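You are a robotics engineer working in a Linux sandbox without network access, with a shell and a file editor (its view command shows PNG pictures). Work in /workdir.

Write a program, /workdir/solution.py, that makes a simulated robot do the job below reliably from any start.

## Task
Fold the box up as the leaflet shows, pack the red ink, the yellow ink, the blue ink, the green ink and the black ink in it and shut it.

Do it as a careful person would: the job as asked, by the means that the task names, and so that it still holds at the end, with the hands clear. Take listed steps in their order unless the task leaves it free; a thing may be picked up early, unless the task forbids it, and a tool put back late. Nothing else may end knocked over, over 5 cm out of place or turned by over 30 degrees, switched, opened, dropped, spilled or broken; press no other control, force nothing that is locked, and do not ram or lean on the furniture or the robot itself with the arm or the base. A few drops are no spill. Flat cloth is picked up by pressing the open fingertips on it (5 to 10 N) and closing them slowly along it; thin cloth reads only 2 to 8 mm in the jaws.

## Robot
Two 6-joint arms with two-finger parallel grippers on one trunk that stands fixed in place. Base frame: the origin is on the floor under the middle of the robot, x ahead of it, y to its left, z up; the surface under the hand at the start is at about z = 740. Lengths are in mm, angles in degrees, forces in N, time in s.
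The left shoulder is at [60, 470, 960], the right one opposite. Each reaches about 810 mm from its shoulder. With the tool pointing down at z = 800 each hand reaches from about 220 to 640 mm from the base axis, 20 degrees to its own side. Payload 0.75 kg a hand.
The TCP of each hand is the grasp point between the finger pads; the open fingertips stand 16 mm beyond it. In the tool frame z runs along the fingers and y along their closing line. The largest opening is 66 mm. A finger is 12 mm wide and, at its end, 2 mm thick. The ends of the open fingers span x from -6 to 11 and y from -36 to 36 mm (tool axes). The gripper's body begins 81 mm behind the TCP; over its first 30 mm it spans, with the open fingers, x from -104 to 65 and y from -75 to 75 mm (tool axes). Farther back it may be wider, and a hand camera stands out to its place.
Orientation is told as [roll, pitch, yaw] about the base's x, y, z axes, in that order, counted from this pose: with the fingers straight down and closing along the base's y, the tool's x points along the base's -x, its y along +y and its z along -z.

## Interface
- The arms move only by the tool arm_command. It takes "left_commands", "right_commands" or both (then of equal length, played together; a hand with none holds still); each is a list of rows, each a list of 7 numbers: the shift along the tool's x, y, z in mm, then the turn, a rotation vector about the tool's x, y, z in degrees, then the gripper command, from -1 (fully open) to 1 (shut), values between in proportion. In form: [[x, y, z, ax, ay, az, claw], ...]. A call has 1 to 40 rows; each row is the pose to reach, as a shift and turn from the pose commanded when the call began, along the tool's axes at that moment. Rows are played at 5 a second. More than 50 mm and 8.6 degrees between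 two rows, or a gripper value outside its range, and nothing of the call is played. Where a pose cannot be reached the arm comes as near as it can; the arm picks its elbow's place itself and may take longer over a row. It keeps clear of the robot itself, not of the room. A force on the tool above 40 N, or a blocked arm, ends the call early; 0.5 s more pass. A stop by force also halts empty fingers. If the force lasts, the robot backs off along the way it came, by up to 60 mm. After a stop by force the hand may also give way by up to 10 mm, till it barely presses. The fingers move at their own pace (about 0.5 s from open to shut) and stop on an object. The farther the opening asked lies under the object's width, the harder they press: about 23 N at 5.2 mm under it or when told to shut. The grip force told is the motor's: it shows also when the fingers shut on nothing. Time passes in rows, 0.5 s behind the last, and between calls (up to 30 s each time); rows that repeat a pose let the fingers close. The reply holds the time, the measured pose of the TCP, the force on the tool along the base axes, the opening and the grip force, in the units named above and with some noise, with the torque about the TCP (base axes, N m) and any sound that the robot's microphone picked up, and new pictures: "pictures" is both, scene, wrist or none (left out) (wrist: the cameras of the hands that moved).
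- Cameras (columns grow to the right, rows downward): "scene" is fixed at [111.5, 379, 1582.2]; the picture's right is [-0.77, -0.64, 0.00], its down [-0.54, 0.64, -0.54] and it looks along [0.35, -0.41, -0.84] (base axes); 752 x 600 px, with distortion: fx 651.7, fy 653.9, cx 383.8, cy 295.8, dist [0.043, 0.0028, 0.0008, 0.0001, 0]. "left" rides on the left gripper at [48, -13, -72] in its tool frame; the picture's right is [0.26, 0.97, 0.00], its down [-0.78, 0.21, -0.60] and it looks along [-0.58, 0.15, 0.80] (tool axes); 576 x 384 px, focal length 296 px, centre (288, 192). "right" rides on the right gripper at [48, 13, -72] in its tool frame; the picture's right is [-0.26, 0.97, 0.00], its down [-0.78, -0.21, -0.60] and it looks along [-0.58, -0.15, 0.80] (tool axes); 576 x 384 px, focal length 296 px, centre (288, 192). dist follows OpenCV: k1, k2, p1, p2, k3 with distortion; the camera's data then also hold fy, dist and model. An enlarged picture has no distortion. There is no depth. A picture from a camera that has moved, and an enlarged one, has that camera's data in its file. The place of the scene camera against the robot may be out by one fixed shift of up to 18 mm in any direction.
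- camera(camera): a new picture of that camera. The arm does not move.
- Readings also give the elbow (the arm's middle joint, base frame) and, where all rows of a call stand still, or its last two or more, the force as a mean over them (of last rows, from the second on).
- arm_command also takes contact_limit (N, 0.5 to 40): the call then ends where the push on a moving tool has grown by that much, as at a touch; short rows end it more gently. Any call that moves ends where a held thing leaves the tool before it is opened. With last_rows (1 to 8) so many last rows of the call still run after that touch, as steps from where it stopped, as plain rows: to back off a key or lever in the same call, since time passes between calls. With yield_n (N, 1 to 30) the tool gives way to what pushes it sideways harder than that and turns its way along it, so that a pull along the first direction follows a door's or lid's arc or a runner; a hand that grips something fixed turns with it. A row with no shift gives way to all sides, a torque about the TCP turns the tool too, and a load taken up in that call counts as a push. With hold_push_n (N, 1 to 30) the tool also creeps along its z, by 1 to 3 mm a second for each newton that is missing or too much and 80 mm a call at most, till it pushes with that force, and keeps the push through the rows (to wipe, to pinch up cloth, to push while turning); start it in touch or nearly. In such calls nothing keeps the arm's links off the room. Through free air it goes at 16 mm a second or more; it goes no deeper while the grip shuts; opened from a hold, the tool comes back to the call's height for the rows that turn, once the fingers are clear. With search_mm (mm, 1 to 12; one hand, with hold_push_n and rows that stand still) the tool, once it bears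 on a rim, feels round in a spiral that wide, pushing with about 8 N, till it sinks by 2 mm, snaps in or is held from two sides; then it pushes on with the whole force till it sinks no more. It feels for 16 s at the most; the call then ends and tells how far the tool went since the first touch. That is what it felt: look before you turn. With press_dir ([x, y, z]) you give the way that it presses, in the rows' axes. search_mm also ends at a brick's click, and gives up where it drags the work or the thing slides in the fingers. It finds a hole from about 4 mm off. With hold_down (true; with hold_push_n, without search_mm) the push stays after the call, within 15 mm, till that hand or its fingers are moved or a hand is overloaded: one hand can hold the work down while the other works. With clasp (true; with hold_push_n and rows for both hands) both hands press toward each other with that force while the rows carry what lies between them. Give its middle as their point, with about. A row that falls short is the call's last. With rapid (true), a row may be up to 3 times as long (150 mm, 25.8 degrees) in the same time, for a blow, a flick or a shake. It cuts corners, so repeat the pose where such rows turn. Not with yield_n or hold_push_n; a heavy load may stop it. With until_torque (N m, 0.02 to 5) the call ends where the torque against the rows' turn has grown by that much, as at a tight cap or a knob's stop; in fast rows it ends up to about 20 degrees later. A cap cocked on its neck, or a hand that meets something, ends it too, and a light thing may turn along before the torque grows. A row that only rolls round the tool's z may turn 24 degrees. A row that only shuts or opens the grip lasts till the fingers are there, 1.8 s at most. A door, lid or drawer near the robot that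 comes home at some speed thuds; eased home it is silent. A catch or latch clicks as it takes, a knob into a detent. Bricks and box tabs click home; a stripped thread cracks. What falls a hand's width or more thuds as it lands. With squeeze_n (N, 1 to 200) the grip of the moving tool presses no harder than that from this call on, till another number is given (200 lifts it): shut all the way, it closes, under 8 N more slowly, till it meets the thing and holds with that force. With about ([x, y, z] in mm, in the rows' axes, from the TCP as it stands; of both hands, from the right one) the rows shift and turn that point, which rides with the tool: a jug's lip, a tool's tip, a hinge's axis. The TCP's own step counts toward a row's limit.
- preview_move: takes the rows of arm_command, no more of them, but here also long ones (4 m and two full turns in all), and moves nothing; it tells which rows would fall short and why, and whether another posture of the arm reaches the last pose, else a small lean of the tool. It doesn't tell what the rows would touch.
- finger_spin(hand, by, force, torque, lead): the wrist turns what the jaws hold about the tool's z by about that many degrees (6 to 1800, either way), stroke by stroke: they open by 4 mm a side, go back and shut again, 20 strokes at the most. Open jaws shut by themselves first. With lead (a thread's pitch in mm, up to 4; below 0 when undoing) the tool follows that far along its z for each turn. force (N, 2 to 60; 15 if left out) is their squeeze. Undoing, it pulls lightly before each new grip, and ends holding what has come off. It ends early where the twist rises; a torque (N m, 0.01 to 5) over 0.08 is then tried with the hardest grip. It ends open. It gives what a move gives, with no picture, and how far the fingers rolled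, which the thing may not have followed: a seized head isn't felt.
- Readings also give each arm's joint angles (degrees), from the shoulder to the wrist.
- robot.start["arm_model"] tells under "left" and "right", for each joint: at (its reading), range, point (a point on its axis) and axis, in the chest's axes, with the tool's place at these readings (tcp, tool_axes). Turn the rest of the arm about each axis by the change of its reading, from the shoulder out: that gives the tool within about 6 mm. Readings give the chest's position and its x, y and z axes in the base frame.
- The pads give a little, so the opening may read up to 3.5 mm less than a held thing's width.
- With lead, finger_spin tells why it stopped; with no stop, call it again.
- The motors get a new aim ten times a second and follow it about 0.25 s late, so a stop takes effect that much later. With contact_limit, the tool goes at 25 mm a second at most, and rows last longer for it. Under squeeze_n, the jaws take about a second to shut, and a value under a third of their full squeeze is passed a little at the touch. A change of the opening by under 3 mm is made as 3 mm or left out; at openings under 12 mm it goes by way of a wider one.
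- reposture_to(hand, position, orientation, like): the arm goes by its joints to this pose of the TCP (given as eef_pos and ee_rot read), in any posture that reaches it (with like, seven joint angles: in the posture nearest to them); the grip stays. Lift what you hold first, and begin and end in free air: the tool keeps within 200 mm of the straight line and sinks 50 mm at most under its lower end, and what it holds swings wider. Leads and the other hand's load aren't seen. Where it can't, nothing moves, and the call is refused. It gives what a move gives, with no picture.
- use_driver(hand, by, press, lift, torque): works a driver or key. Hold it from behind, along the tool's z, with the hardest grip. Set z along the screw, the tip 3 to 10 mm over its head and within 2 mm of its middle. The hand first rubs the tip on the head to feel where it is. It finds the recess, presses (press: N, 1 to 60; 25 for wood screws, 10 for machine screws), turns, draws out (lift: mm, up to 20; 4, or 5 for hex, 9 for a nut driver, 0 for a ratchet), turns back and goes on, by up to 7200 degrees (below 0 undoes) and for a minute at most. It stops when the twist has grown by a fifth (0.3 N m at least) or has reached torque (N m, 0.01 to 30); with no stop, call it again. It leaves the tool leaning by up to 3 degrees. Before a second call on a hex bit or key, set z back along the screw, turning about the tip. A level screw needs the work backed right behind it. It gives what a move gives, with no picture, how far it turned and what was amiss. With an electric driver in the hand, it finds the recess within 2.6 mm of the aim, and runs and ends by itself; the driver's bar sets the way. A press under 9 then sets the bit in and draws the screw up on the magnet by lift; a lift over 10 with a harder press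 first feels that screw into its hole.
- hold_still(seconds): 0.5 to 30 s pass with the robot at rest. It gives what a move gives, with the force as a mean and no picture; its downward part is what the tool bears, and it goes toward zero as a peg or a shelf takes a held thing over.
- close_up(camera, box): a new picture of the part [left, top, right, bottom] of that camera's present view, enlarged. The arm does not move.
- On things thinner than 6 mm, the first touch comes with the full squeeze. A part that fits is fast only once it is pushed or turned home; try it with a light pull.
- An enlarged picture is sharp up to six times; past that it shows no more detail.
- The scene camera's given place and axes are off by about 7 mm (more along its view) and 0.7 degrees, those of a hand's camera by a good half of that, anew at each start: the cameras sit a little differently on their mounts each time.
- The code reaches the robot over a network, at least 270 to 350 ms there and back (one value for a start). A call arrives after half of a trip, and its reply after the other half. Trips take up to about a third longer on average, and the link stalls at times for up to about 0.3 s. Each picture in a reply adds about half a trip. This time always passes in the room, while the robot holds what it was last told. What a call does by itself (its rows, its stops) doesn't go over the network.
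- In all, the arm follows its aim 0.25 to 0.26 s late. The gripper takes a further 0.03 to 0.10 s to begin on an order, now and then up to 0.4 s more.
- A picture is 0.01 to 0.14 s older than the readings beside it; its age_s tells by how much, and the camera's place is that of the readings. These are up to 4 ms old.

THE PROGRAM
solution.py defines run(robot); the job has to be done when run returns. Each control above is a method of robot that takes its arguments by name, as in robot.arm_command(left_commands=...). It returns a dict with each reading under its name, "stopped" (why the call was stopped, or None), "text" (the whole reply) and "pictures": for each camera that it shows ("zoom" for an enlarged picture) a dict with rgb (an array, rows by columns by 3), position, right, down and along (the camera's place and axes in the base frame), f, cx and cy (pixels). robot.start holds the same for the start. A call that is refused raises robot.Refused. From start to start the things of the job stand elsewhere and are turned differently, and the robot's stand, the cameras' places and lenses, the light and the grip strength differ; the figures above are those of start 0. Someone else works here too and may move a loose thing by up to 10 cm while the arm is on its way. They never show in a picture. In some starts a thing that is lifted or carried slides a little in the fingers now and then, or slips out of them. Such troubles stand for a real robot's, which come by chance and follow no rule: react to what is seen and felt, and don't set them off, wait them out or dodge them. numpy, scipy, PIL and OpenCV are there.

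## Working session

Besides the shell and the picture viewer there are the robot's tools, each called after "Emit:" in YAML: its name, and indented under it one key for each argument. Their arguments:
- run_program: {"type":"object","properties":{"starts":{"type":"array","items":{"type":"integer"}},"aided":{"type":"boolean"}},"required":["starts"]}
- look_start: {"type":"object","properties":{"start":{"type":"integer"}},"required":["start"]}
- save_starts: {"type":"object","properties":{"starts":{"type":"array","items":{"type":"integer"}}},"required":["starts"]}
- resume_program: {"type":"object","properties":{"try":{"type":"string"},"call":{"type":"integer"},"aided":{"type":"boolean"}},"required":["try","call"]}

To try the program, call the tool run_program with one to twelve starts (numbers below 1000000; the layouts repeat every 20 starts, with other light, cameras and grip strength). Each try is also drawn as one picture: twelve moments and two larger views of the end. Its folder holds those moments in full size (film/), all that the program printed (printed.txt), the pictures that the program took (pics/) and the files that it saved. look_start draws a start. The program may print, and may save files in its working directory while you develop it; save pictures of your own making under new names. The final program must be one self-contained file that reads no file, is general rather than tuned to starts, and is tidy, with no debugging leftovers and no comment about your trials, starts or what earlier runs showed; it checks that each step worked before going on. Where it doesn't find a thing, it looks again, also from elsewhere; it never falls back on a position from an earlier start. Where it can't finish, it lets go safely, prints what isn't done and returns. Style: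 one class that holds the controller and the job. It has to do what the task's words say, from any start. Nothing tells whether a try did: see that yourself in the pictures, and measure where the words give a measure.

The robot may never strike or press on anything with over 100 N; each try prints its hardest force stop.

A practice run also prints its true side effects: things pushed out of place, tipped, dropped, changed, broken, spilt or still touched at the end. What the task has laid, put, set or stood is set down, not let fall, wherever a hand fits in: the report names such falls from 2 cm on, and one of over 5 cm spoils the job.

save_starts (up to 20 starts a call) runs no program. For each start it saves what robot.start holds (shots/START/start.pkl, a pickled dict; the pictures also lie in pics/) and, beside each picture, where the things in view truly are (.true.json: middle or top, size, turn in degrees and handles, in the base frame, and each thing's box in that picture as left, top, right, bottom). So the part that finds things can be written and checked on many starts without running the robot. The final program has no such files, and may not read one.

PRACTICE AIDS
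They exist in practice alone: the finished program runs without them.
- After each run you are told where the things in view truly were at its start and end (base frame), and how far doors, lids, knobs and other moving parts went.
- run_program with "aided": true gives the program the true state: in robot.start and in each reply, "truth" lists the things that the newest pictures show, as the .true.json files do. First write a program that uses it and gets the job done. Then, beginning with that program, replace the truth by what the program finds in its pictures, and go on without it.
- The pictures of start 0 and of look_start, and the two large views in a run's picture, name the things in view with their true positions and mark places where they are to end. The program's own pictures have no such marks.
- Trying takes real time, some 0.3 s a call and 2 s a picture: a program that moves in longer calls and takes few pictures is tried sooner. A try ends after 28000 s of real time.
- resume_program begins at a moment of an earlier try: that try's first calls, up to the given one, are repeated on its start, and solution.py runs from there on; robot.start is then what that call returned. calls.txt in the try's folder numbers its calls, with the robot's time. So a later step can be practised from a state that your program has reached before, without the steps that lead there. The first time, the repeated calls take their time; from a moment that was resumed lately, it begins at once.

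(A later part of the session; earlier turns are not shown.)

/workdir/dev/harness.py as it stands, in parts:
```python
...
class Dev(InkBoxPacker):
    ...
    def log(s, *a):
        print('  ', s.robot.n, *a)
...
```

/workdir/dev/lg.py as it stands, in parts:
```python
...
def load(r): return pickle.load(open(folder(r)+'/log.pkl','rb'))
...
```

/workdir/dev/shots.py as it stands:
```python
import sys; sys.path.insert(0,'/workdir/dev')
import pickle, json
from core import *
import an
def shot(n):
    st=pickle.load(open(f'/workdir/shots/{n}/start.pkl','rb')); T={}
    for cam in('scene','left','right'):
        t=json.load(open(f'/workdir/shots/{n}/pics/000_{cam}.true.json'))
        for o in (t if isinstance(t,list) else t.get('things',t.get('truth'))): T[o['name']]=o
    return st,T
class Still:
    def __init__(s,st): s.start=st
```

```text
truly, at the start (base frame, mm): box middle [421.0, -100.0, 741.0], turned 155.0 degrees; red ink middle [296.0, 247.0, 750.0], turned -162.0 degrees; box inside top [421.0, -102.0, 743.0], turned 155.0 degrees; yellow ink middle [378.0, 156.0, 750.0], turned 130.0 degrees; blue ink middle [463.0, 159.0, 750.0], turned -46.0 degrees; green ink middle [456.0, 235.0, 750.0], turned 123.0 degrees; black ink middle [619.0, 199.0, 750.0], turned -156.0 degrees; box back wall middle [380.0, -187.0, 741.0], turned to -0.0 degrees (shut 90.0, open 0.0); box right side middle [317.0, -51.0, 741.0], turned to 0.0 degrees (shut 90.0, open 0.0); box front wall middle [463.0, -14.0, 741.0], turned to -0.0 degrees (shut 90.0, open 0.0); box left side middle [526.0, -150.0, 741.0], turned to 0.0 degrees (shut 90.0, open 0.0); box right back ear middle [276.0, -137.0, 741.0], turned to 0.0 degrees (shut 90.0, open 0.0); box wall top middle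 [474.0, 11.0, 741.0], turned to -0.0 degrees (shut 90.0, open 0.0); box left back ear middle [485.0, -236.0, 741.0], turned to 0.0 degrees (shut 90.0, open 0.0); box right front ear middle [359.0, 37.0, 741.0], turned to -0.0 degrees (shut 90.0, open 0.0); box lid middle [341.0, -269.0, 741.0], turned to -0.0 degrees (shut 90.0, open 0.0)
truly, at the end (base frame, mm): box middle [374.0, -75.0, 741.0], turned -179.0 degrees; box inside top [374.0, -76.0, 743.0], turned -179.0 degrees; box back wall middle [375.0, -147.0, 766.0], turned to 87.5 degrees (shut 90.0, open 0.0); box right back ear middle [310.0, -144.0, 766.0], turned to 89.5 degrees (shut 90.0, open 0.0); box left back ear middle [439.0, -142.0, 766.0], turned to 89.5 degrees (shut 90.0, open 0.0); box lid middle [374.0, -82.0, 787.0], turned to 94.7 degrees (shut 90.0, open 0.0); box right lid wing middle [286.0, -81.0, 769.0], turned to 87.8 degrees (shut 90.0, open 0.0); box right side middle [282.0, -76.0, 766.0], turned to 89.6 degrees (shut 90.0, open 0.0); box left lid wing middle [461.0, -78.0, 769.0], turned to 87.8 degrees (shut 90.0, open 0.0)
truly, parts that move: box back wall turns from 90 (shut) to 0 (open) degrees: -0 at the start, -0.7 to 90.5 on the way, 87.5 at the end; box right side turns from 90 (shut) to 0 (open) degrees: 0 at the start, 0 to 139.5 on the way, 89.6 at the end; box front wall turns from 90 (shut) to 0 (open) degrees: -0 at the start, -0.2 to 90.4 on the way, 89.4 at the end; box left side turns from 90 (shut) to 0 (open) degrees: 0 at the start, 0 to 137.6 on the way, 89.6 at the end; box right back ear turns from 90 (shut) to 0 (open) degrees: 0 at the start, -10.3 to 142.5 on the way, 89.5 at the end; box wall top turns from 90 (shut) to 0 (open) degrees: -0 at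 the start, -1.2 to 97.6 on the way, 82.5 at the end; box left back ear turns from 90 (shut) to 0 (open) degrees: 0 at the start, -6.4 to 143.2 on the way, 89.5 at the end; box right front ear turns from 90 (shut) to 0 (open) degrees: -0 at the start, -10.4 to 142.4 on the way, 89.6 at the end
fbe=84
   511 carry red left 8.0 [292.6 243.5 747. ] [ 324.8 -109.   750. ] [ 0.  -0.3 -0.9]
   515 inks red[292 243]e3 yellow[373 152]e3 green[452 230]e2
   517 took [  69 -323    8] F [ 0 -2  3]  d(-1 -0 1) op40/33
   528 inks red[ 324 -110]e1
   531 see q0.91 (367 -80 180)  e(0 -0 -1)  | 
   531 packed red 2.13556643067617
== 531 t1039 pack the yellow ink
   531 carry yellow left 7.6 [372.6 152.4 747. ] [ 409.7 -108.   750. ] [ 0.1 -0.5 -0.9]
   536 inks yellow[373 151]e2 blue[459 154]e2 green[453 229]e3
   538 took [ -12 -229    8] F [ 1 -1  3]  d(-0 0 1) op40/33
   549 inks yellow[ 408 -109]e1
   552 see q0.96 (368 -81 180)  e(0 1 -1)  | 
   552 packed yellow 1.7383114491397034
== 552 t1075 pack the blue ink
   552 carry blue left 8.8 [458.6 153.7 747. ] [325.2 -54.7 750. ] [ 0.1 -0.1 -1. ]
   557 inks blue[459 153]e2
   559 took [ -95 -230    7] F [ 0 -1  8]  d(-0 -1 1) op40/33
   570 inks red[ 324 -110]e1 blue[325 -54]e1
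   573 see q0.93 (367 -80 180)  e(1 -0 -1)  | 
   573 packed blue 0.3271209293371213
== 573 t1107 pack the green ink
   573 carry green left 0.8 [452.8 229.4 747. ] [409.2 -53.4 750. ] [ 0.3 -0.2 -0.9]
   578 inks green[453 229]e4 black[615 191]e3
   580 took [ -91 -308    8] F [ 0 -1  5]  d(-1 0 1) op40/34
   591 inks yellow[ 407 -110]e1 blue[325 -55]e0 green[408 -55]e1
   594 see q0.95 (367 -81 180)  e(1 0 -1)  | 
   594 packed green 1.2123798223880133
== 594 t1141 pack the black ink
   594 carry black left 0.2 [615.4 191.2 747. ] [368.  -81.6 750. ] [ 0.3 -0.2 -0.9]
   599 inks black[616 191]e4
   601 took [-252 -269    4] F [2 0 6]  d(-1 -0 1) op41/33
   612 inks yellow[ 408 -109]e1 blue[326 -54]e2 green[410 -54]e2 black[369 -82]e1
   615 see q0.97 (367 -80 180)  e(0 0 -1)  | 
   615 packed black 1.363337269315766
== 615 t1175 shut the lid
   624 see q0.95 (367 -80 180)  e(1 0 -1)  | 
   627 up [-1 86 99] F [3 4 3] bw=88 lid=6 d(-1 1 1) op61/0
   628 ajar [ 0 51 53] F [5 3 7] bw=90 fbe=90 lid=60 d(-1 2 1) op65/1
   632 see q0.88 (367 -81 180)  e(0 -1 -1)  | nbe=90
   633 at flap [  0 -70 100] F [ 6 -8  4]  d(-0 1 1) op50/0
   634 bent [ -2 -52  79] F [  5 -11   4] lid=63 flap=119 d(-0 1 1) op50/0
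   635 tuck 70 [ -1 -52  69] F [-1  0  3] lid=68 d(-0 1 1) op50/0
   636 tuck 79 [ -1 -56  55] F [-1 -1  2] bw=86 lid=80 d(-0 1 1) op50/0
   637 off [  -1 -105   85] F [-6  8 -6] flap=92 d(-0 -0 1) op50/0
   638 down [ 0 49 29] F [4 3 9] lid=93 flap=87 d(-0 -0 1) op65/2
   646 see q0.91 (367 -80 180) lid:95 e(0 -1 -1)  | 
END t1259 658

start 102: the program ran to its end; ended at 1336 s after 709 calls; force stops 0; side effects: none; picture: runs/061_start102/film.png
truly, at the start (base frame, mm): box middle [392.0, -171.0, 741.0], turned 162.0 degrees; red ink middle [358.0, 139.0, 750.0], turned 42.0 degrees; box inside top [391.0, -173.0, 743.0], turned 162.0 degrees; yellow ink middle [516.0, 154.0, 750.0], turned -8.0 degrees; blue ink middle [479.0, 48.0, 750.0], turned -102.0 degrees; green ink middle [444.0, 155.0, 750.0], turned -45.0 degrees; black ink middle [304.0, 40.0, 750.0], turned 70.0 degrees; box right side middle [282.0, -135.0, 741.0], turned to 0.0 degrees (shut 90.0, open 0.0); box right front ear middle [313.0, -42.0, 741.0], turned to -0.0 degrees (shut 90.0, open 0.0); box front wall middle [422.0, -80.0, 741.0], turned to -0.0 degrees (shut 90.0, open 0.0); box wall top middle [431.0, -54.0, 741.0], turned to -0.0 degrees (shut 90.0, open 0.0); box inner wall middle [439.0, -29.0, 741.0], turned to -0.0 degrees (shut 90.0, open 0.0); box right back ear middle [252.0, -225.0, 741.0], turned to 0.0 degrees (shut 90.0, open 0.0); box back wall middle [362.0, -262.0, 741.0], turned to -0.0 degrees (shut 90.0, open 0.0); box left side middle [502.0, -208.0, 741.0], turned to 0.0 degrees (shut 90.0, open 0.0); box left front ear middle [532.0, -115.0, 741.0], turned to -0.0 degrees (shut 90.0, open 0.0)
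truly, at the end (base frame, mm): box middle [371.0, -75.0, 741.0], turned -179.0 degrees; box inside top [371.0, -76.0, 743.0], turned -179.0 degrees; box back wall middle [373.0, -147.0, 766.0], turned to 87.5 degrees (shut 90.0, open 0.0); box right back ear middle [308.0, -145.0, 766.0], turned to 89.4 degrees (shut 90.0, open 0.0); box lid middle [371.0, -82.0, 787.0], turned to 94.3 degrees (shut 90.0, open 0.0); box right lid wing middle [283.0, -82.0, 769.0], turned to 87.8 degrees (shut 90.0, open 0.0); box right side middle [279.0, -77.0, 766.0], turned to 89.6 degrees (shut 90.0, open 0.0); box left lid wing middle [458.0, -77.0, 769.0], turned to 88.7 degrees (shut 90.0, open 0.0)
truly, parts that move: box right side turns from 90 (shut) to 0 (open) degrees: 0 at the start, 0 to 138.7 on the way, 89.6 at the end; box right front ear turns from 90 (shut) to 0 (open) degrees: -0 at the start, -8.6 to 142.2 on the way, 89.6 at the end; box front wall turns from 90 (shut) to 0 (open) degrees: -0 at the start, -0.3 to 90.4 on the way, 89.5 at the end; box wall top turns from 90 (shut) to 0 (open) degrees: -0 at the start, -0.5 to 95.2 on the way, 81.4 at the end; box inner wall turns from 90 (shut) to 0 (open) degrees: -0 at the start, -0.2 to 108.4 on the way, 97.7 at the end; box right back ear turns from 90 (shut) to 0 (open) degrees: 0 at the start, -8.6 to 143.6 on the way, 89.4 at the end; box back wall turns from 90 (shut) to 0 (open) degrees: -0 at the start, -0.7 to 90.5 on the way, 87.5 at the end; box left side turns from 90 (shut) to 0 (open) degrees: 0 at the start, 0 to 137.3 on the way, 89.6 at the end
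 see q0.91 (367 -78 181)  e(1 -3 1)  | bw=28
   560 carry red left 8.2 [354.3 139.1 747. ] [ 324.7 -106.5  750. ] [ 0.2 -0.3 -0.9]
   564 inks red[354 139]e1 blue[475  48]e1 black[288  98]e1
   566 took [  13 -220    6] F [ 1 -2  2]  d(-1 3 -1) op40/33
   577 inks red[ 324 -107]e1
   580 see q0.91 (368 -81 181)  e(-0 0 1)  | 
   580 packed red 3.1636501192210593
== 580 t1109 pack the yellow ink
   580 carry yellow left 7.8 [513.6 154.7 747. ] [ 410.1 -108.7  750. ] [ 0.5 -0.1 -0.9]
   585 inks yellow[513 155]e2 blue[475  50]e3
   587 took [-147 -236    6] F [ 5 -4  3]  d(0 -0 -1) op41/33
   598 inks yellow[ 413 -113]e1
   601 see q0.98 (367 -78 181)  e(1 -3 1)  | 
   601 packed yellow 7.750291573776897
== 601 t1143 pack the blue ink
   601 carry blue left 6.4 [475.3  49.7 747. ] [324.5 -52.3 750. ] [ 0.1 -0.1 -1. ]
   606 inks blue[476  49]e2
   608 took [-108 -130    7] F [ 1 -1  5]  d(-1 3 -1) op41/33
   619 inks red[ 324 -107]e0 blue[325 -51]e0
   622 see q0.90 (368 -81 181)  e(1 -0 1)  | 
   622 packed blue 3.5292084949417872
== 622 t1175 pack the green ink
   622 carry green left -0.2 [440.4 154.4 747. ] [409.5 -54.  750. ] [ 0.3 -0.2 -0.9]
   627 inks green[441 156]e1
   629 took [ -71 -238    5] F [ 7 -4  3]  d(-1 0 -1) op41/33
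   640 inks red[ 324 -105]e1 yellow[ 413 -110]e1 green[410 -55]e0
   643 see q0.95 (367 -77 182)  e(2 -2 -0)  | iw=98
   643 packed green 6.640495063626216
== 643 t1207 pack the black ink
   643 carry black right 5.1 [287.6  97.8 747. ] [367.6 -77.7 750. ] [ 0.1  0.2 -1. ]
   649 inks black[290  99]e2
   651 took [  73 -179    3] F [ 5 10  4]  d(-2 2 0) op40/33
   662 inks yellow[ 415 -110]e2 green[412 -55]e2 black[370 -79]e1
   665 see q0.98 (368 -75 182)  e(0 -3 -0)  | 
   665 packed black 2.582144606073619
== 665 t1248 shut the lid
   675 see q0.96 (367 -76 182)  e(1 -2 -0)  | 
   678 up [  0  84 100] F [7 5 3] bw=89 lid=8 d(-1 2 0) op60/0
   679 ajar [-2 53 53] F [6 4 7] lid=61 fbe=90 d(-0 0 -1) op64/2
   683 see q0.90 (368 -77 182)  e(-1 0 1)  | nbe=90
   684 at flap [  0 -72  97] F [ 4 -7  4]  d(-0 -0 0) op50/0
   685 bent [  0 -52  77] F [  6 -11   5] flap=117 lid=64 d(-0 -0 0) op50/0
   686 tuck 70 [  1 -53  66] F [ 4 -6  3] lid=68 d(-0 -0 0) op50/0
   687 tuck 79 [ -1 -56  54] F [-2  0  3] lid=79 d(-0 -0 0) op50/0
   688 off [  -2 -103   86] F [-6  8 -7] flap=93 d(-0 -0 0) op50/0
   689 down [ 0 50 29] F [ 4  3 10] flap=86 lid=94 d(-0 -0 0) op65/2
   697 see q0.89 (368 -73 182) lid:99 e(1 -3 1) bw-7 | 
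END t1336 709

start 106: the program ran to its end; ended at 1379 s after 691 calls; force stops 0; side effects: none; picture: runs/061_start106/film.png
truly, at the start (base frame, mm): box middle [356.0, -140.0, 741.0], turned 168.0 degrees; red ink middle [507.0, 65.0, 750.0], turned 126.0 degrees; box inside top [356.0, -142.0, 743.0], turned 168.0 degrees; yellow ink middle [404.0, 86.0, 750.0], turned 109.0 degrees; blue ink middle [452.0, 201.0, 750.0], turned 168.0 degrees; green ink middle [271.0, 125.0, 750.0], turned 111.0 degrees; black ink middle [572.0, 141.0, 750.0], turned 136.0 degrees; box right side middle [243.0, -117.0, 741.0], turned to 0.0 degrees (shut 90.0, open 0.0); box right front ear middle [263.0, -22.0, 741.0], turned to -0.0 degrees (shut 90.0, open 0.0); box front wall middle [375.0, -47.0, 741.0], turned to -0.0 degrees (shut 90.0, open 0.0); box wall top middle [381.0, -20.0, 741.0], turned to -0.0 degrees (shut 90.0, open 0.0); box inner wall middle [386.0, 7.0, 741.0], turned to 0.0 degrees (shut 90.0, open 0.0); box back wall middle [336.0, -234.0, 741.0], turned to -0.0 degrees (shut 90.0, open 0.0); box left side middle [469.0, -164.0, 741.0], turned to 0.0 degrees (shut 90.0, open 0.0); box left front ear middle [489.0, -68.0, 741.0], turned to -0.0 degrees (shut 90.0, open 0.0); box right lid wing middle [215.0, -304.0, 741.0], turned to 0.0 degrees (shut 90.0, open 0.0)
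truly, at the end (base frame, mm): box middle [365.0, -79.0, 741.0], turned 179.0 degrees; box inside top [365.0, -81.0, 743.0], turned 179.0 degrees; box back wall middle [364.0, -151.0, 766.0], turned to 87.7 degrees (shut 90.0, open 0.0); box right back ear middle [299.0, -146.0, 766.0], turned to 89.8 degrees (shut 90.0, open 0.0); box left back ear middle [429.0, -149.0, 766.0], turned to 89.8 degrees (shut 90.0, open 0.0); box lid middle [365.0, -86.0, 787.0], turned to 94.4 degrees (shut 90.0, open 0.0); box right lid wing middle [278.0, -82.0, 769.0], turned to 87.8 degrees (shut 90.0, open 0.0); box right side middle [274.0, -77.0, 766.0], turned to 89.6 degrees (shut 90.0, open 0.0); box left lid wing middle [453.0, -85.0, 769.0], turned to 87.8 degrees (shut 90.0, open 0.0); box left side middle [457.0, -81.0, 766.0], turned to 89.6 degrees (shut 90.0, open 0.0)
truly, parts that move: box right side turns from 90 (shut) to 0 (open) degrees: 0 at the start, 0 to 142.3 on the way, 89.6 at the end; box right front ear turns from 90 (shut) to 0 (open) degrees: -0 at the start, -17.2 to 140.8 on the way, 89.6 at the end; box front wall turns from 90 (shut) to 0 (open) degrees: -0 at the start, -0.1 to 90.5 on the way, 89.5 at the end; box wall top turns from 90 (shut) to 0 (open) degrees: -0 at the start, -0.4 to 97.8 on the way, 81.1 at the end; box inner wall turns from 90 (shut) to 0 (open) degrees: 0 at the start, 0 to 109.5 on the way, 98 at the end; box back wall turns from 90 (shut) to 0 (open) degrees: -0 at the start, -0.5 to 90.5 on the way, 87.7 at the end; box left side turns from 90 (shut) to 0 (open) degrees: 0 at the start, 0 to 137.4 on the way, 89.6 at the end; box left front ear turns from 90 (shut) to 0 (open) degrees: -0 at the start, -6 to 141.3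 on the way, 89.6 at the end
0.87 (367 -80 180)  e(1 -1 1)  | bw=31
   542 carry red left 8.2 [508.6  65.9 747. ] [ 324.6 -108.8  750. ] [ 0.3 -0.2 -0.9]
   546 inks red[510  65]e2 black[575 142]e3
   548 took [-137 -151    3] F [ 6 -3  3]  d(-1 1 -1) op41/27
   559 inks red[ 322 -110]e1
   562 see q0.90 (367 -80 180)  e(1 -1 1)  | 
   562 packed red 3.515124236162076
== 562 t1138 pack the yellow ink
   562 carry yellow left 7.8 [403.8  85.7 747. ] [ 408.8 -108.   750. ] [ 0.2 -0.5 -0.9]
   567 inks yellow[407  84]e0 black[576 142]e3
   569 took [ -37 -166    7] F [ 6 -5  3]  d(-1 1 -1) op41/27
   580 inks yellow[ 407 -108]e2
   583 see q0.91 (366 -80 180)  e(2 -1 1)  | 
   583 packed yellow 1.883544798801822
== 583 t1174 pack the blue ink
   583 carry blue left 8.8 [449.9 201.8 747. ] [323.9 -54.3 750. ] [ 0.1 -0.1 -1. ]
   588 inks blue[454 201]e2 black[576 142]e3
   590 took [ -82 -283    8] F [ 2 -2  6]  d(-2 1 -1) op41/27
   601 inks red[ 322 -110]e1 blue[323 -53]e2
   604 see q0.91 (367 -80 180)  e(1 -1 1)  | 
   604 packed blue 1.2251062408542577
== 604 t1210 pack the green ink
   604 carry green right 5.4 [269.8 123.4 747. ] [408.9 -53.5 750. ] [-0.   0.3 -0.9]
   610 inks green[271 125]e4
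   612 took [ 105 -204    5] F [3 6 5]  d(-1 1 -1) op41/27
   623 inks green[408 -55]e1 black[575 145]e6
   626 see q0.94 (367 -80 180)  e(1 -1 1)  | 
   626 packed green 1.5615024794675205
== 626 t1252 pack the black ink
   626 carry black left 0.2 [574.7 145.2 747. ] [365.9 -81.4 750. ] [ 0.3 -0.2 -0.9]
   632 inks black[575 141]e2
   634 took [-201 -226    4] F [12 -8  3]  d(-1 1 -1) op41/27
   645 inks red[ 317 -117]e0 yellow[ 407 -107]e2 green[409 -52]e2 black[366 -83]e2
   648 see q0.92 (366 -80 180)  e(1 -1 1)  | 
   648 packed black 2.0136291435516367
== 648 t1294 shut the lid
   657 see q0.91 (367 -80 180)  e(1 -1 1)  | 
   660 up [ 0 86 97] F [6 4 4] bw=89 lid=6 d(-1 1 -1) op60/0
   661 ajar [ 0 53 51] F [5 3 5] lid=62 fbe=90 d(-1 2 -1) op64/1
   665 see q0.90 (368 -82 180)  e(0 -1 1)  | 
   666 at flap [  1 -72  95] F [ 6 -8  3] nbe=90 d(-0 1 -1) op49/0
   667 bent [  1 -53  75] F [  6 -10   5] flap=120 lid=65 d(-0 1 -1) op49/0
   668 tuck 70 [  0 -52  70] F [-2  0  3] flap=122 lid=68 d(-0 1 -1) op49/0
   669 tuck 79 [  1 -57  56] F [-1  0  2] flap=119 lid=78 d(-0 1 -1) op49/0
   670 off [   2 -104   88] F [-7  6 -7] flap=94 lid=80 d(-0 -0 -1) op49/0
   671 down [ 0 50 28] F [4 3 9] flap=86 lid=94 d(-0 -0 -1) op64/2
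   679 see q0.91 (368 -81 180) lid:90 e(0 0 1)  | 
END t1379 691

start 108: the program ran to its end; ended at 1344 s after 679 calls; force stops 0; side effects: none; picture: runs/061_start108/film.png
truly, at the start (base frame, mm): box middle [389.0, -165.0, 741.0], turned -176.0 degrees; red ink middle [306.0, 88.0, 750.0], turned 9.0 degrees; box inside top [389.0, -166.0, 743.0], turned -176.0 degrees; yellow ink middle [335.0, 188.0, 750.0], turned -163.0 degrees; blue ink middle [508.0, 15.0, 750.0], turned -100.0 degrees; green ink middle [540.0, 88.0, 750.0], turned 174.0 degrees; black ink middle [483.0, 190.0, 750.0], turned -65.0 degrees; box right side middle [273.0, -173.0, 741.0], turned to 0.0 degrees (shut 90.0, open 0.0); box right front ear middle [267.0, -75.0, 741.0], turned to -0.0 degrees (shut 90.0, open 0.0); box front wall middle [382.0, -69.0, 741.0], turned to -0.0 degrees (shut 90.0, open 0.0); box wall top middle [380.0, -42.0, 741.0], turned to -0.0 degrees (shut 90.0, open 0.0); box inner wall middle [379.0, -15.0, 741.0], turned to 0.0 degrees (shut 90.0, open 0.0); box right back ear middle [280.0, -268.0, 741.0], turned to 0.0 degrees (shut 90.0, open 0.0); box back wall middle [395.0, -260.0, 741.0], turned to -0.0 degrees (shut 90.0, open 0.0); box left side middle [504.0, -157.0, 741.0], turned to 0.0 degrees (shut 90.0, open 0.0); box left front ear middle [497.0, -60.0, 741.0], turned to -0.0 degrees (shut 90.0, open 0.0)
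truly, at the end (base frame, mm): box middle [356.0, -75.0, 741.0], turned -180.0 degrees; box inside top [356.0, -77.0, 743.0], turned -180.0 degrees; box back wall middle [356.0, -148.0, 766.0], turned to 87.5 degrees (shut 90.0, open 0.0); box right back ear middle [291.0, -144.0, 766.0], turned to 89.4 degrees (shut 90.0, open 0.0); box left back ear middle [421.0, -144.0, 766.0], turned to 89.4 degrees (shut 90.0, open 0.0); box lid middle [356.0, -83.0, 788.0], turned to 94.1 degrees (shut 90.0, open 0.0); box right lid wing middle [268.0, -80.0, 769.0], turned to 87.8 degrees (shut 90.0, open 0.0); box right side middle [264.0, -76.0, 766.0], turned to 89.6 degrees (shut 90.0, open 0.0); box left lid wing middle [444.0, -80.0, 769.0], turned to 87.9 degrees (shut 90.0, open 0.0)
truly, parts that move: box right side turns from 90 (shut) to 0 (open) degrees: 0 at the start, 0 to 139.3 on the way, 89.6 at the end; box right front ear turns from 90 (shut) to 0 (open) degrees: -0 at the start, -10 to 140.8 on the way, 89.6 at the end; box front wall turns from 90 (shut) to 0 (open) degrees: -0 at the start, -0.2 to 90.5 on the way, 89.5 at the end; box wall top turns from 90 (shut) to 0 (open) degrees: -0 at the start, -0.3 to 97.8 on the way, 81.2 at the end; box inner wall turns from 90 (shut) to 0 (open) degrees: 0 at the start, 0 to 108.4 on the way, 97.8 at the end; box right back ear turns from 90 (shut) to 0 (open) degrees: 0 at the start, -9.9 to 142.6 on the way, 89.4 at the end; box back wall turns from 90 (shut) to 0 (open) degrees: -0 at the start, -0.8 to 90.5 on the way, 87.5 at the end; box left side turns from 90 (shut) to 0 (open) degrees: 0 at the start, 0 to 136.9 on the way, 89.6 at the end
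   530 carry red left 8.2 [316.9  87.  747. ] [ 324.8 -108.7  750. ] [ 0.2 -0.3 -0.9]
   534 inks red[317  86]e1 blue[561  14]e2
   536 took [  51 -165    4] F [ 2 -4  2]  d(-1 -2 -0) op41/26
   547 inks red[ 325 -108]e0
   550 see q0.91 (367 -80 180)  e(0 1 0)  | 
   550 packed red 0.23529455210650801
== 550 t1105 pack the yellow ink
   550 carry yellow left 7.8 [345.7 187.9 747. ] [ 409.5 -107.7  750. ] [ 0.2 -0.5 -0.9]
   555 inks yellow[346 186]e0 blue[560  12]e3 green[555  84]e4
   557 took [  21 -263    7] F [ 7 -5  4]  d(-0 -1 -0) op41/26
   568 inks yellow[ 408 -107]e1 blue[560  16]e2
   571 see q0.99 (368 -80 180)  e(-0 2 0)  | 
   571 packed yellow 2.22942305306736
== 571 t1142 pack the blue ink
   571 carry blue right -0.2 [559.6  16.  747. ] [325.2 -54.2 750. ] [ 0.3  0.5 -0.8]
   577 inks blue[562  17]e4 green[557  91]e7
   579 took [-193  -96    6] F [15 14  4]  d(0 -2 -0) op40/26
   590 inks blue[325 -56]e3
   593 see q0.94 (367 -80 180)  e(0 2 0)  | 
   593 packed blue 1.6369419105304746
== 593 t1185 pack the green ink
   593 carry green left 0.8 [556.7  91.1 747. ] [409.4 -53.4 750. ] [ 0.3 -0.2 -0.9]
   599 inks green[552  87]e1
   601 took [-183 -166    3] F [ 5 -4  1]  d(-0 -2 -0) op41/26
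   612 inks yellow[ 407 -108]e1 blue[325 -58]e1 green[410 -57]e1
   615 see q0.95 (367 -80 180)  e(1 2 0)  | 
   615 packed green 3.588333005120182
== 615 t1226 pack the black ink
   615 carry black left 0.0 [493.7 189.5 747. ] [365.7 -81.5 750. ] [ 0.3 -0.2 -0.9]
   620 inks black[494 190]e1
   622 took [-126 -269    5] F [0 0 4]  d(-1 -2 -0) op41/26
   633 inks red[ 321 -113]e0 yellow[ 408 -108]e0 green[412 -56]e0 black[367 -83]e0
   636 see q0.97 (367 -81 180)  e(0 2 0)  | 
   636 packed black 2.0910943491681238
== 636 t1261 shut the lid
   645 see q0.96 (367 -81 180)  e(0 2 0)  | 
   648 up [ 0 88 99] F [7 5 3] bw=88 lid=6 d(-0 -1 -0) op60/0
   649 ajar [ 0 54 53] F [6 4 7] nbe=90 lid=61 fbe=90 d(-0 -0 -0) op64/1
   653 see q0.85 (366 -79 180)  e(1 -1 0)  | 
   654 at flap [  1 -72  98] F [ 6 -8  3]  d(-1 1 -0) op50/0
   655 bent [  1 -53  79] F [  7 -11   4] iw=98 flap=116 d(-1 1 -0) op50/0
   656 tuck 70 [  0 -52  70] F [-2  0  3] flap=120 lid=66 d(-1 1 -0) op50/0
   657 tuck 79 [  1 -56  56] F [-2  0  2] flap=118 lid=75 d(-1 1 -0) op50/0
   658 off [   2 -104   87] F [-7  9 -6] flap=95 lid=78 d(-1 0 -0) op50/0
   659 down [ 1 51 28] F [4 4 9] flap=86 nW=88 lid=94 d(-1 0 -0) op64/2
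   667 see q0.92 (367 -79 180) lid:92 e(0 3 0)  | 
END t1344 679

start 111: the program ran to its end; ended at 1288 s after 657 calls; force stops 0; side effects: none; picture: runs/061_start111/film.png
truly, at the start (base frame, mm): box middle [357.0, -140.0, 741.0], turned -172.0 degrees; red ink middle [418.0, 112.0, 750.0], turned 122.0 degrees; box inside top [357.0, -141.0, 743.0], turned -172.0 degrees; yellow ink middle [327.0, 200.0, 750.0], turned 66.0 degrees; blue ink middle [513.0, 68.0, 750.0], turned 91.0 degrees; green ink middle [403.0, 196.0, 750.0], turned -58.0 degrees; black ink middle [572.0, 154.0, 750.0], turned 37.0 degrees; box front wall middle [343.0, -45.0, 741.0], turned to -0.0 degrees (shut 90.0, open 0.0); box wall top middle [339.0, -18.0, 741.0], turned to -0.0 degrees (shut 90.0, open 0.0); box inner wall middle [335.0, 9.0, 741.0], turned to 0.0 degrees (shut 90.0, open 0.0); box left front ear middle [457.0, -27.0, 741.0], turned to -0.0 degrees (shut 90.0, open 0.0); box right front ear middle [229.0, -59.0, 741.0], turned to -0.0 degrees (shut 90.0, open 0.0); box left side middle [471.0, -123.0, 741.0], turned to 0.0 degrees (shut 90.0, open 0.0); box right side middle [242.0, -156.0, 741.0], turned to 0.0 degrees (shut 90.0, open 0.0); box back wall middle [370.0, -234.0, 741.0], turned to -0.0 degrees (shut 90.0, open 0.0); box left back ear middle [484.0, -218.0, 741.0], turned to 0.0 degrees (shut 90.0, open 0.0)
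truly, at the end (base frame, mm): box middle [366.0, -83.0, 741.0], turned 180.0 degrees; box inside top [366.0, -84.0, 743.0], turned 180.0 degrees; box back wall middle [366.0, -155.0, 766.0], turned to 87.5 degrees (shut 90.0, open 0.0); box right back ear middle [301.0, -151.0, 766.0], turned to 89.6 degrees (shut 90.0, open 0.0); box lid middle [366.0, -90.0, 787.0], turned to 94.7 degrees (shut 90.0, open 0.0); box right lid wing middle [278.0, -87.0, 769.0], turned to 87.8 degrees (shut 90.0, open 0.0); box right side middle [274.0, -82.0, 766.0], turned to 89.6 degrees (shut 90.0, open 0.0); box left lid wing middle [454.0, -88.0, 769.0], turned to 87.8 degrees (shut 90.0, open 0.0); box left side middle [458.0, -83.0, 766.0], turned to 89.6 degrees (shut 90.0, open 0.0)
truly, parts that move: box front wall turns from 90 (shut) to 0 (open) degrees: -0 at the start, -0.3 to 90.5 on the way, 89.5 at the end; box wall top turns from 90 (shut) to 0 (open) degrees: -0 at the start, -0.3 to 97.7 on the way, 80.1 at the end; box inner wall turns from 90 (shut) to 0 (open) degrees: 0 at the start, 0 to 110.4 on the way, 98.9 at the end; box left front ear turns from 90 (shut) to 0 (open) degrees: -0 at the start, -7.6 to 144.5 on the way, 89.6 at the end; box right front ear turns from 90 (shut) to 0 (open) degrees: -0 at the start, -14.4 to 143.3 on the way, 89.6 at the end; box left side turns from 90 (shut) to 0 (open) degrees: 0 at the start, 0 to 138.1 on the way, 89.6 at the end; box right side turns from 90 (shut) to 0 (open) degrees: 0 at the start, 0 to 141.4 on the way, 89.6 at the end; box back wall turns from 90 (shut) to 0 (open) degrees: -0 at the start, -0.7 to 90.5 on the way, 87.5 at the end
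=28
   510 carry red left 8.2 [419.2 115.  746.8] [ 326.1 -109.1  749.8] [ 0.2 -0.2 -0.9]
   514 inks red[418 115]e2 blue[514  71]e2
   516 took [ -51 -194    6] F [ 2 -2  2]  d(0 -1 -0) op41/33
   527 inks red[ 325 -109]e1
   530 see q0.95 (368 -80 180)  e(-0 1 0)  | 
   530 packed red 1.31623019008768
== 530 t1065 pack the yellow ink
   530 carry yellow left 7.6 [328.1 202.8 746.8] [ 410.7 -107.9  749.8] [ 0.1 -0.5 -0.9]
   535 inks yellow[327 202]e2 green[402 198]e3
   537 took [  38 -281    6] F [ 2 -1  3]  d(0 -1 -0) op41/33
   548 inks yellow[ 411 -109]e2
   551 see q0.96 (369 -81 180)  e(-1 2 0)  | 
   551 packed yellow 0.3087501039551596
== 551 t1103 pack the blue ink
   551 carry blue left 8.8 [513.7  70.7 746.8] [326.9 -54.8 749.8] [ 0.1 -0.1 -1. ]
   556 inks blue[514  71]e2 black[573 158]e3
   558 took [-146 -151    5] F [ 5 -6  4]  d(1 -2 -0) op41/33
   569 inks red[ 325 -109]e1 blue[326 -56]e1
   572 see q0.95 (368 -81 180)  e(-0 1 0)  | 
   572 packed blue 1.5226178307684126
== 572 t1136 pack the green ink
   572 carry green left 2.4 [401.8 198.4 746.8] [410.2 -54.2 749.8] [ 0.3 -0.2 -0.9]
   577 inks green[402 199]e3 black[572 158]e3
   579 took [ -34 -279    6] F [ 5 -2  5]  d(0 -1 -0) op41/33
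   590 inks yellow[ 410 -109]e1 blue[327 -56]e1 green[409 -55]e0
   593 see q0.94 (368 -81 180)  e(-0 2 0)  | 
   593 packed green 1.3354003432168888
== 593 t1170 pack the black ink
   593 carry black left 0.0 [571.7 157.9 746.8] [369.3 -82.5 749.8] [ 0.3 -0.2 -0.9]
   598 inks black[573 159]e3
   600 took [-204 -239    4] F [ 5 -3  3]  d(0 -2 -0) op41/33
   611 inks red[ 321 -112]e2 yellow[ 411 -109]e2 green[419 -52]e1 black[368 -81]e1
   614 see q0.93 (369 -81 180)  e(-1 2 0)  | 
   614 packed black 1.5766106233495887
== 614 t1204 shut the lid
   623 see q0.92 (368 -81 180)  e(-0 2 0)  | 
   626 up [-1 86 99] F [6 5 4] bw=89 lid=6 d(0 0 -0) op58/0
   627 ajar [-1 52 54] F [5 5 6] fbe=90 lid=60 d(0 1 -0) op62/2
   631 see q0.95 (368 -83 180)  e(0 0 0)  | 
   632 at flap [  1 -70  99] F [ 5 -7  4] nbe=90 d(-0 -0 -0) op50/0
   633 bent [  1 -51  77] F [  5 -10   4] flap=121 lid=63 d(-0 -0 -0) op50/0
   634 tuck 70 [  1 -51  69] F [ 0 -3  3] lid=66 d(-0 -0 -0) op50/0
   635 tuck 79 [  1 -57  53] F [ 1 -4  4] bw=86 flap=114 lid=80 d(-0 -0 -0) op50/0
   636 off [   0 -103   86] F [-6  7 -6] flap=92 d(-0 -1 -0) op50/0
   637 down [-1 51 29] F [4 2 9] flap=86 lid=94 d(-0 -1 -0) op62/3
   645 see q0.86 (368 -83 180) lid:88 e(-0 1 -0) lid-7 | 
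END t1288 657

start 112: the program ran to its end; ended at 1468 s after 784 calls; force stops 0; side effects: none; picture: runs/061_start112/film.png
truly, at the start (base frame, mm): box middle [410.0, -173.0, 741.0], turned 166.0 degrees; red ink middle [271.0, 24.0, 750.0], turned -178.0 degrees; box inside top [409.0, -174.0, 743.0], turned 166.0 degrees; yellow ink middle [565.0, 95.0, 750.0], turned -107.0 degrees; blue ink middle [279.0, 118.0, 750.0], turned 151.0 degrees; green ink middle [289.0, 195.0, 750.0], turned -119.0 degrees; black ink middle [390.0, 164.0, 750.0], turned -66.0 degrees; box right front ear middle [321.0, -50.0, 741.0], turned to -0.0 degrees (shut 90.0, open 0.0); box inner wall middle [446.0, -27.0, 741.0], turned to 0.0 degrees (shut 90.0, open 0.0); box right side middle [298.0, -144.0, 741.0], turned to 0.0 degrees (shut 90.0, open 0.0); box wall top middle [440.0, -53.0, 741.0], turned to -0.0 degrees (shut 90.0, open 0.0); box front wall middle [433.0, -80.0, 741.0], turned to -0.0 degrees (shut 90.0, open 0.0); box right back ear middle [275.0, -237.0, 741.0], turned to 0.0 degrees (shut 90.0, open 0.0); box back wall middle [386.0, -266.0, 741.0], turned to -0.0 degrees (shut 90.0, open 0.0); box left side middle [522.0, -201.0, 741.0], turned to 0.0 degrees (shut 90.0, open 0.0); box right lid wing middle [262.0, -331.0, 741.0], turned to 0.0 degrees (shut 90.0, open 0.0)
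truly, at the end (base frame, mm): box middle [365.0, -74.0, 741.0], turned -180.0 degrees; box back wall middle [365.0, -146.0, 766.0], turned to 88.6 degrees (shut 90.0, open 0.0); box right back ear middle [301.0, -142.0, 766.0], turned to 89.5 degrees (shut 90.0, open 0.0); box lid middle [365.0, -80.0, 787.0], turned to 93.6 degrees (shut 90.0, open 0.0); box right lid wing middle [278.0, -78.0, 769.0], turned to 87.8 degrees (shut 90.0, open 0.0); box right side middle [274.0, -74.0, 766.0], turned to 89.5 degrees (shut 90.0, open 0.0); box left lid wing middle [453.0, -77.0, 769.0], turned to 87.8 degrees (shut 90.0, open 0.0)
truly, parts that move: box right front ear turns from 90 (shut) to 0 (open) degrees: -0 at the start, -18.6 to 138.1 on the way, 89.6 at the end; box inner wall turns from 90 (shut) to 0 (open) degrees: 0 at the start, -0.8 to 108.2 on the way, 97.9 at the end; box right side turns from 90 (shut) to 0 (open) degrees: 0 at the start, 0 to 142.8 on the way, 89.5 at the end; box wall top turns from 90 (shut) to 0 (open) degrees: -0 at the start, -0.7 to 97.7 on the way, 81.1 at the end; box front wall turns from 90 (shut) to 0 (open) degrees: -0 at the start, -0.1 to 90.4 on the way, 89.5 at the end; box right back ear turns from 90 (shut) to 0 (open) degrees: 0 at the start, -18.6 to 140.1 on the way, 89.5 at the end; box back wall turns from 90 (shut) to 0 (open) degrees: -0 at the start, -0.8 to 90.5 on the way, 88.6 at the end; box left side turns from 90 (shut) to 0 (open) degrees: 0 at the start, 0 to 137.5 on the way, 89.5 at the end
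k
   649 carry blue left 8.7 [277.2 117.4 746.9] [322.3 -50.3 749.9] [ 0. -0. -1.]
   654 inks red[ 321 -106]e1 yellow[ 407 -108]e1 blue[278 116]e3 black[389 163]e3
   656 took [  87 -191    7] F [ 2 -1  6]  d(-1 -0 -0) op40/32
   667 inks red[ 320 -106]e1 blue[323 -49]e2
   670 see q0.96 (365 -76 180)  e(1 -0 0)  | 
   670 packed blue 1.6950537315666225
== 670 t1258 pack the green ink
   670 carry green right 1.2 [286.3 195.4 746.9] [406.8 -49.7 749.9] [ 0.1  0.6 -0.8]
   676 inks green[290 195]e1 black[395 165]e4
   678 took [  76 -273    6] F [4 7 5]  d(-1 0 -0) op41/32
   689 inks yellow[ 409 -107]e3 green[407 -51]e1
   692 see q0.93 (365 -77 180)  e(0 0 0)  | 
   692 packed green 1.0564940040200261
== 692 t1300 pack the black ink
   692 carry black left 0.4 [395.  165.2 746.9] [366.2 -77.8 749.9] [ 0.3 -0.2 -0.9]
   698 inks black[390 164]e2
   700 took [ -25 -240    6] F [ 1 -1  6]  d(-0 -0 -0) op40/32
   ! 702 ['stopped in row 1 (left hand): the held thing left the tool; the commanded pose is now the measured one']
Trying to pack the black ink: stopped in row 1 (left hand): the held thing left the tool; the commanded pose is now the measured one
== 702 t1322 find the box again
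   718 see q0.92 (365 -76 180) bw:26 lid:11 flap:69 nbe:81 nW:86 fbe:82 fW:87 e(1 -0 0)  | 
   720 inks red[ 321 -105]e0 yellow[ 407 -107]e0 blue[324 -48]e1 green[405 -51]e1 black[388 166]e3
== 720 t1346 pack the black ink
   720 carry black left -0.1 [387.7 166.2 746.9] [363.9 -77.3 749.9] [ 0.3 -0.2 -0.9]
   725 inks black[389 165]e1
   727 took [ -24 -243    6] F [ 3 -2  4]  d(-1 0 -0) op40/32
   738 inks yellow[ 406 -107]e0 green[404 -51]e2 black[364 -80]e1
   741 see q0.97 (364 -77 180)  e(1 0 0)  | 
   741 packed black 2.1810934195811376
== 741 t1386 shut the lid
   750 see q0.92 (365 -76 180)  e(1 -0 0)  | 
   753 up [-1 85 99] F [8 5 3] bw=82 lid=20 d(-1 0 -0) op60/0
   754 ajar [ 1 55 51] F [7 5 6] nbe=90 bw=90 lid=61 fbe=90 d(-1 -1 -0) op64/1
   758 see q0.85 (366 -77 181)  e(0 1 1)  | 
   759 at flap [  0 -73  97] F [ 6 -7  4]  d(-0 -1 -1) op50/0
   760 bent [  1 -52  76] F [  6 -11   5] flap=118 lid=64 d(-0 -1 -1) op50/0
   761 tuck 70 [  1 -51  69] F [ 0 -1  2] flap=122 lid=69 d(-1 -1 -1) op50/0
   762 tuck 79 [  1 -55  55] F [-2  0  2] lid=77 d(-1 -1 -1) op50/0
   763 off [   3 -102   86] F [-7  7 -6] flap=95 d(-1 -2 -1) op50/0
   764 down [ 1 52 27] F [6 2 9] flap=87 lid=93 d(-1 -2 -1) op64/3
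   772 see q0.91 (366 -76 181) lid:88 e(1 1 1) lid-6 | 
END t1468 784
```

```bash
cd /workdir/dev; cat > /tmp/j.py <<'EOF'
import pickle,glob,numpy as np
for d in sorted(glob.glob('/workdir/runs/06[01]_start*')):
    L=pickle.load(open(d+'/log.pkl','rb'))[0]
    T={};first=True;out=[]
    for e in L:
        for t in e.get('truth') or []: T[t['name']]=t
        if e['tag']=='raise the back wall':
            g=lambda n:T['box '+n]['now']
            row=(e['n'],g('right side'),g('left side'),g('right back ear'),g('left back ear'),g('back wall'),g('lid'),T['box']['tilt'])
            if first: out.append(row); first=False
            last=row
    if not first: print(d[-12:],out[0],last)
EOF
python /tmp/j.py
```

```text
/060_start81 (416, 89.7, 88.7, 82.7, 83.6, -0.2, 0.1, 0) (443, 89.1, 88.9, 85.6, 83.6, -0.7, 11.7, 0)
/060_start83 (452, 88.7, 88.7, 83.1, 83.0, -0.2, 0.2, 0) (480, 88.9, 88.9, 85.3, 83.0, -0.1, 12.4, 0)
/060_start85 (453, 88.7, 88.7, 84.3, 84.5, 0.1, -0.1, 0) (480, 88.8, 88.9, 85.3, 84.5, 0.0, 0.5, 0)
/060_start87 (456, 88.7, 88.7, 83.4, 83.3, -0.2, 0.2, 0) (485, 88.9, 88.9, 85.4, 83.3, 44.1, 10.9, 0)
/060_start89 (424, 88.8, 88.8, 82.7, 83.7, -0.0, 0.0, 0) (452, 88.8, 88.8, 85.3, 83.7, -0.0, 13.3, 0)
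/060_start90 (436, 88.8, 88.8, 82.6, 84.2, -0.1, 0.0, 0) (463, 88.9, 88.9, 85.3, 84.2, -0.6, 12.7, 0)
/060_start93 (543, 88.8, 88.8, 83.2, 83.3, -0.0, -0.0, 0) (571, 88.9, 88.9, 85.4, 83.3, -0.0, 12.5, 0)
/060_start94 (504, 88.7, 88.7, 83.0, 83.1, -0.2, 0.1, 0) (532, 88.9, 88.9, 85.3, 83.1, -0.1, 12.4, 0)
/060_start96 (541, 88.7, 88.8, 83.3, 81.5, 0.0, -0.0, 0) (653, 88.8, 88.8, 83.1, 82.1, 4.9, 23.0, 0)
/060_start98 (471, 88.7, 88.7, 83.2, 83.9, -0.1, 0.1, 0) (498, 88.8, 88.8, 85.3, 83.9, 0.1, 13.2, 0)
/060_start99 (687, 88.8, 88.7, 83.4, 82.1, -0.1, 0.0, 0) (714, 88.8, 88.8, 85.0, 82.1, -0.3, 16.4, 0)
061_start100 (431, 88.7, 88.7, 83.4, 83.8, 0.1, -0.1, 0) (459, 88.9, 88.9, 85.4, 83.8, 44.2, 0.5, 0)
061_start102 (481, 88.7, 88.7, 83.8, 82.5, -0.3, 0.2, 0) (508, 88.9, 88.9, 85.0, 82.5, -0.7, 17.0, 0)
061_start104 (423, 88.7, 88.7, 82.0, 82.7, -0.3, 0.2, 0) (450, 88.9, 88.9, 85.0, 82.7, -0.1, 18.6, 0)
061_start106 (463, 88.7, 88.7, 83.5, 83.3, -0.1, 0.1, 0) (490, 88.9, 88.9, 85.3, 83.3, 0.0, 12.8, 0)
061_start107 (455, 88.8, 88.8, 83.1, 83.7, -0.0, 0.0, 0) (482, 88.9, 88.9, 85.4, 83.7, -0.0, 0.5, 0)
061_start108 (451, 88.7, 88.7, 83.3, 83.9, -0.2, 0.1, 0) (478, 88.9, 88.9, 85.3, 85.3, 44.1, 0.5, 0)
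061_start111 (431, 88.8, 88.8, 82.9, 82.1, -0.3, 0.2, 0) (458, 88.8, 88.8, 85.3, 82.1, -0.2, 12.6, 0)
061_start112 (528, 88.7, 88.7, 81.7, 83.4, -0.1, -0.0, 0) (556, 88.9, 88.9, 84.5, 83.4, -0.0, 27.8, 0)
061_start113 (459, 88.8, 88.8, 81.5, 83.5, -0.2, -0.0, 0) (547, 88.9, 88.9, 82.1, 83.5, 4.3, 27.8, 0)
061_start115 (488, 88.7, 88.7, 82.8, 83.4, -0.3, 0.2, 0) (515, 88.9, 88.9, 85.3, 83.4, -0.0, 12.5, 0)
061_start116 (487, 88.7, 88.7, 81.5, 83.4, -0.0, 0.0, 0) (586, 88.9, 88.9, 82.1, 83.2, 4.4, 25.5, 0)
061_start117 (459, 89.0, 88.9, 83.8, 84.3, -0.2, 0.1, 0) (486, 89.0, 88.9, 85.4, 84.3, -0.4, 0.5, 0)
```

```bash
cd /workdir; ./cmp 61 'raise the back' 'under|100' 110 | head -60; cat dev/lg.py | head -40
```

```text
100: 452 under [  1 267  39] F [-6  0 -8]  d(-1 -5 0) op0/26
100: 454 100 [  3  39 194] F [ 7  8 -1] lid=13 flap=3 d(-2 -2 1) op0/26
102: 501 under [  8 271  40] F [-6  0 -7]  d(-8 -8 0) op0/26
102: 503 100 [  9  47 195] F [ 7  8 -2] flap=2 lid=19 d(-10 -7 0) op0/26
104: 443 under [ -4 269  39] F [-7  0 -8]  d(-3 -5 -1) op0/26
104: 445 100 [  5  41 194] F [ 8  8 -1] flap=2 lid=21 d(-4 -3 0) op0/26
106: 483 under [ -1 269  41] F [-6  1 -6]  d(-4 -6 -1) op0/21
106: 485 100 [  4  43 195] F [ 7  7 -2] flap=2 lid=12 d(-5 -4 -1) op0/21
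107: 475 under [ -1 268  40] F [-6  0 -7]  d(-4 -4 -1) op0/25
107: 477 100 [  4  40 197] F [ 5  7 -2] nbe=90 lid=13 flap=3 d(-5 -2 -1) op0/26
108: 471 under [ -2 270  40] F [-7  1 -7]  d(-2 -7 -0) op0/19
108: 473 100 [  5  44 197] F [ 8  9 -2] flap=2 lid=11 d(-4 -4 -0) op0/19
111: 451 under [  0 270  41] F [-6 -1 -7]  d(-1 -7 0) op0/26
111: 453 100 [  2  43 197] F [ 7  7 -2] flap=3 lid=12 nbe=90 d(-2 -4 0) op0/26
112: 549 under [  1 273  41] F [-8  1 -7]  d(-2 -10 1) op0/24
112: 551 100 [  5  42 197] F [ 8  6 -2] nbe=88 flap=3 lid=31 d(-3 -6 1) op0/24
113: 480 under [  1 269  40] F [-6  0 -8]  d(-1 -6 0) op0/22
113: 482 100 [  4  42 196] F [ 7  7 -2] bw=5 lid=13 flap=3 d(-3 -4 0) op0/21
113: 492 under [ -4 267  40] F [-6  0 -8] lid=23 d(2 -4 -0) op0/21
113: 494 100 [ -1  39 196] F [ 8  8 -2] lid=28 d(1 -1 -0) op0/21
113: 504 under [ -3 268  40] F [-7  0 -8] lid=24 d(1 -4 0) op0/21
113: 506 100 [  0  39 196] F [ 6  8 -3] lid=28 d(1 -1 0) op0/22
113: 516 under [ -1 267  40] F [-6  0 -8] lid=24 d(1 -4 0) op0/21
113: 518 100 [ -1  39 197] F [ 7  6 -2] lid=28 d(1 -1 0) op0/21
113: 528 under [  2 268  40] F [-6  1 -8] lid=24 d(1 -5 1) op0/21
113: 530 100 [ -1  41 196] F [ 7  7 -2] lid=28 d(1 -2 0) op0/21
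113: 540 under [ -5 267  40] F [-6  0 -8] lid=25 d(2 -5 -0) op0/21
113: 542 100 [ -1  40 195] F [ 7  6 -1] lid=28 d(2 -2 -0) op0/21
115: 508 under [ -3 268  40] F [-8  1 -8]  d(-1 -5 0) op0/26
115: 510 100 [  4  42 195] F [ 7  8 -2] lid=12 flap=2 d(-3 -2 0) op0/26
116: 507 under [  3 271  39] F [-7  0 -9]  d(-5 -7 0) op0/24
116: 509 100 [  7  42 198] F [ 7  7 -1] bw=5 lid=13 flap=3 d(-8 -4 0) op0/25
116: 519 under [ -3 271  39] F [-7  1 -8] lid=23 d(-2 -5 -0) op0/25
116: 521 100 [  2  39 196] F [ 7  7 -3] lid=28 d(-3 -1 -1) op0/25
116: 531 under [  0 268  39] F [-7  1 -8] lid=25 d(-2 -4 -0) op0/25
116: 533 100 [  3  39 197] F [ 8  7 -2] lid=28 d(-1 0 -1) op0/25
116: 543 under [ -5 267  39] F [-7 -1 -8] lid=25 d(-1 -5 -1) op0/25
116: 545 100 [  1  42 196] F [ 8  9 -3] lid=28 d(-2 -2 -1) op0/25
116: 555 under [ -1 267  41] F [-6  0 -8] lid=25 d(-2 -4 -0) op0/25
116: 557 100 [  4  38 195] F [ 6  7 -1] wt=83 iw=97 lid=28 d(-2 0 -1) op0/26
116: 567 under [  1 268  40] F [-7 -1 -8] lid=25 d(-3 -4 -0) op0/26
116: 569 100 [  6  39 196] F [ 7  7 -2] lid=28 d(-4 -0 -0) op0/25
117: 479 under [  6 270  40] F [-6  1 -8]  d(-4 -7 0) op0/17
117: 481 100 [  7  43 197] F [ 7  6 -2] lid=11 d(-6 -5 0) op0/16
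import sys,glob,pickle; sys.path.insert(0,'/workdir/dev')
from core import *
import shots
np.set_printoptions(precision=0,suppress=True,linewidth=200)
def folder(r): 
    a,b=r.split('_'); return glob.glob(f'/workdir/runs/{int(a):03d}_start{b}')[0]
def load(r): return pickle.load(open(folder(r)+'/log.pkl','rb'))
def job(e):
    j=InkBoxPacker.__new__(InkBoxPacker); j.__dict__.update(pickle.loads(e['state'])); j.reading=e; return j
def show(r,a,b):
    for e in load(r)[0]:
        if a<=e['n']<=b and 'state' in e and 'left_eef_pos' in e and e['call'] not in('camera','close_up'):
            j=job(e); s=f"{e['n']} {e['call'][:4]}"
            for h in HANDS: s+=f" | {(inverse(j.box)@j.where(h))[:3,3]} aim{(inverse(j.box)@j.target(h))[:3,3]} F{j.box[:3,:3].T@e[h+'_force']} op{e[h+'_opening']:.0f}/{e[h+'_finger_force']:.0f}"
            print(s.replace('. ',' ').replace('.]',']').replace('  ',' '))
def pics(r): return sorted(glob.glob(folder(r)+'/pics/*.png'))
def sheet(files,cols=3,w=560,out='/workdir/v.png'):
    ims=[cv2.imread(f) if isinstance(f,str) else f for f in files]; ims=[cv2.resize(i,(w,int(i.shape[0]*w/i.shape[1])),interpolation=cv2.INTER_AREA) for i in ims]; h=max(i.shape[0] for i in ims)
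    ims=[cv2.copyMakeBorder(i,0,h-i.shape[0],0,0,0) for i in ims]
    for i,f in zip(ims,files):
        if isinstance(f,str): cv2.putText(i,f.split('/')[-1][:-4],(5,18),0,.6,(0,0,255),2)
    ims+=[0*ims[0]]*(-len(ims)%cols); cv2.imwrite(out,np.vstack([np.hstack(ims[i:i+cols]) for i in range(0,len(ims),cols)]))
def picmap(r):
    P=[f for f in pics(r) if not f.split('/')[-1].startswith('000')]; m={}
    for e in load(r)[0][1:]:
        for c,p in e['pictures'].items(): m[e['n']]=P[p['index']]
    return m
if __name__=='__main__':
    if sys.argv[1]=='p': m=picmap(sys.argv[2]); sheet([m[n] for n in m if any(a<=n<=b for a,b in eval(sys.argv[3]))],int(sys.argv[4]) if len(sys.argv)>4 else 3,int(sys.argv[5]) if len(sys.argv)>5 else 480)
    else: show(sys.argv[1],int(sys.argv[2]),int(sys.argv[3]))
```

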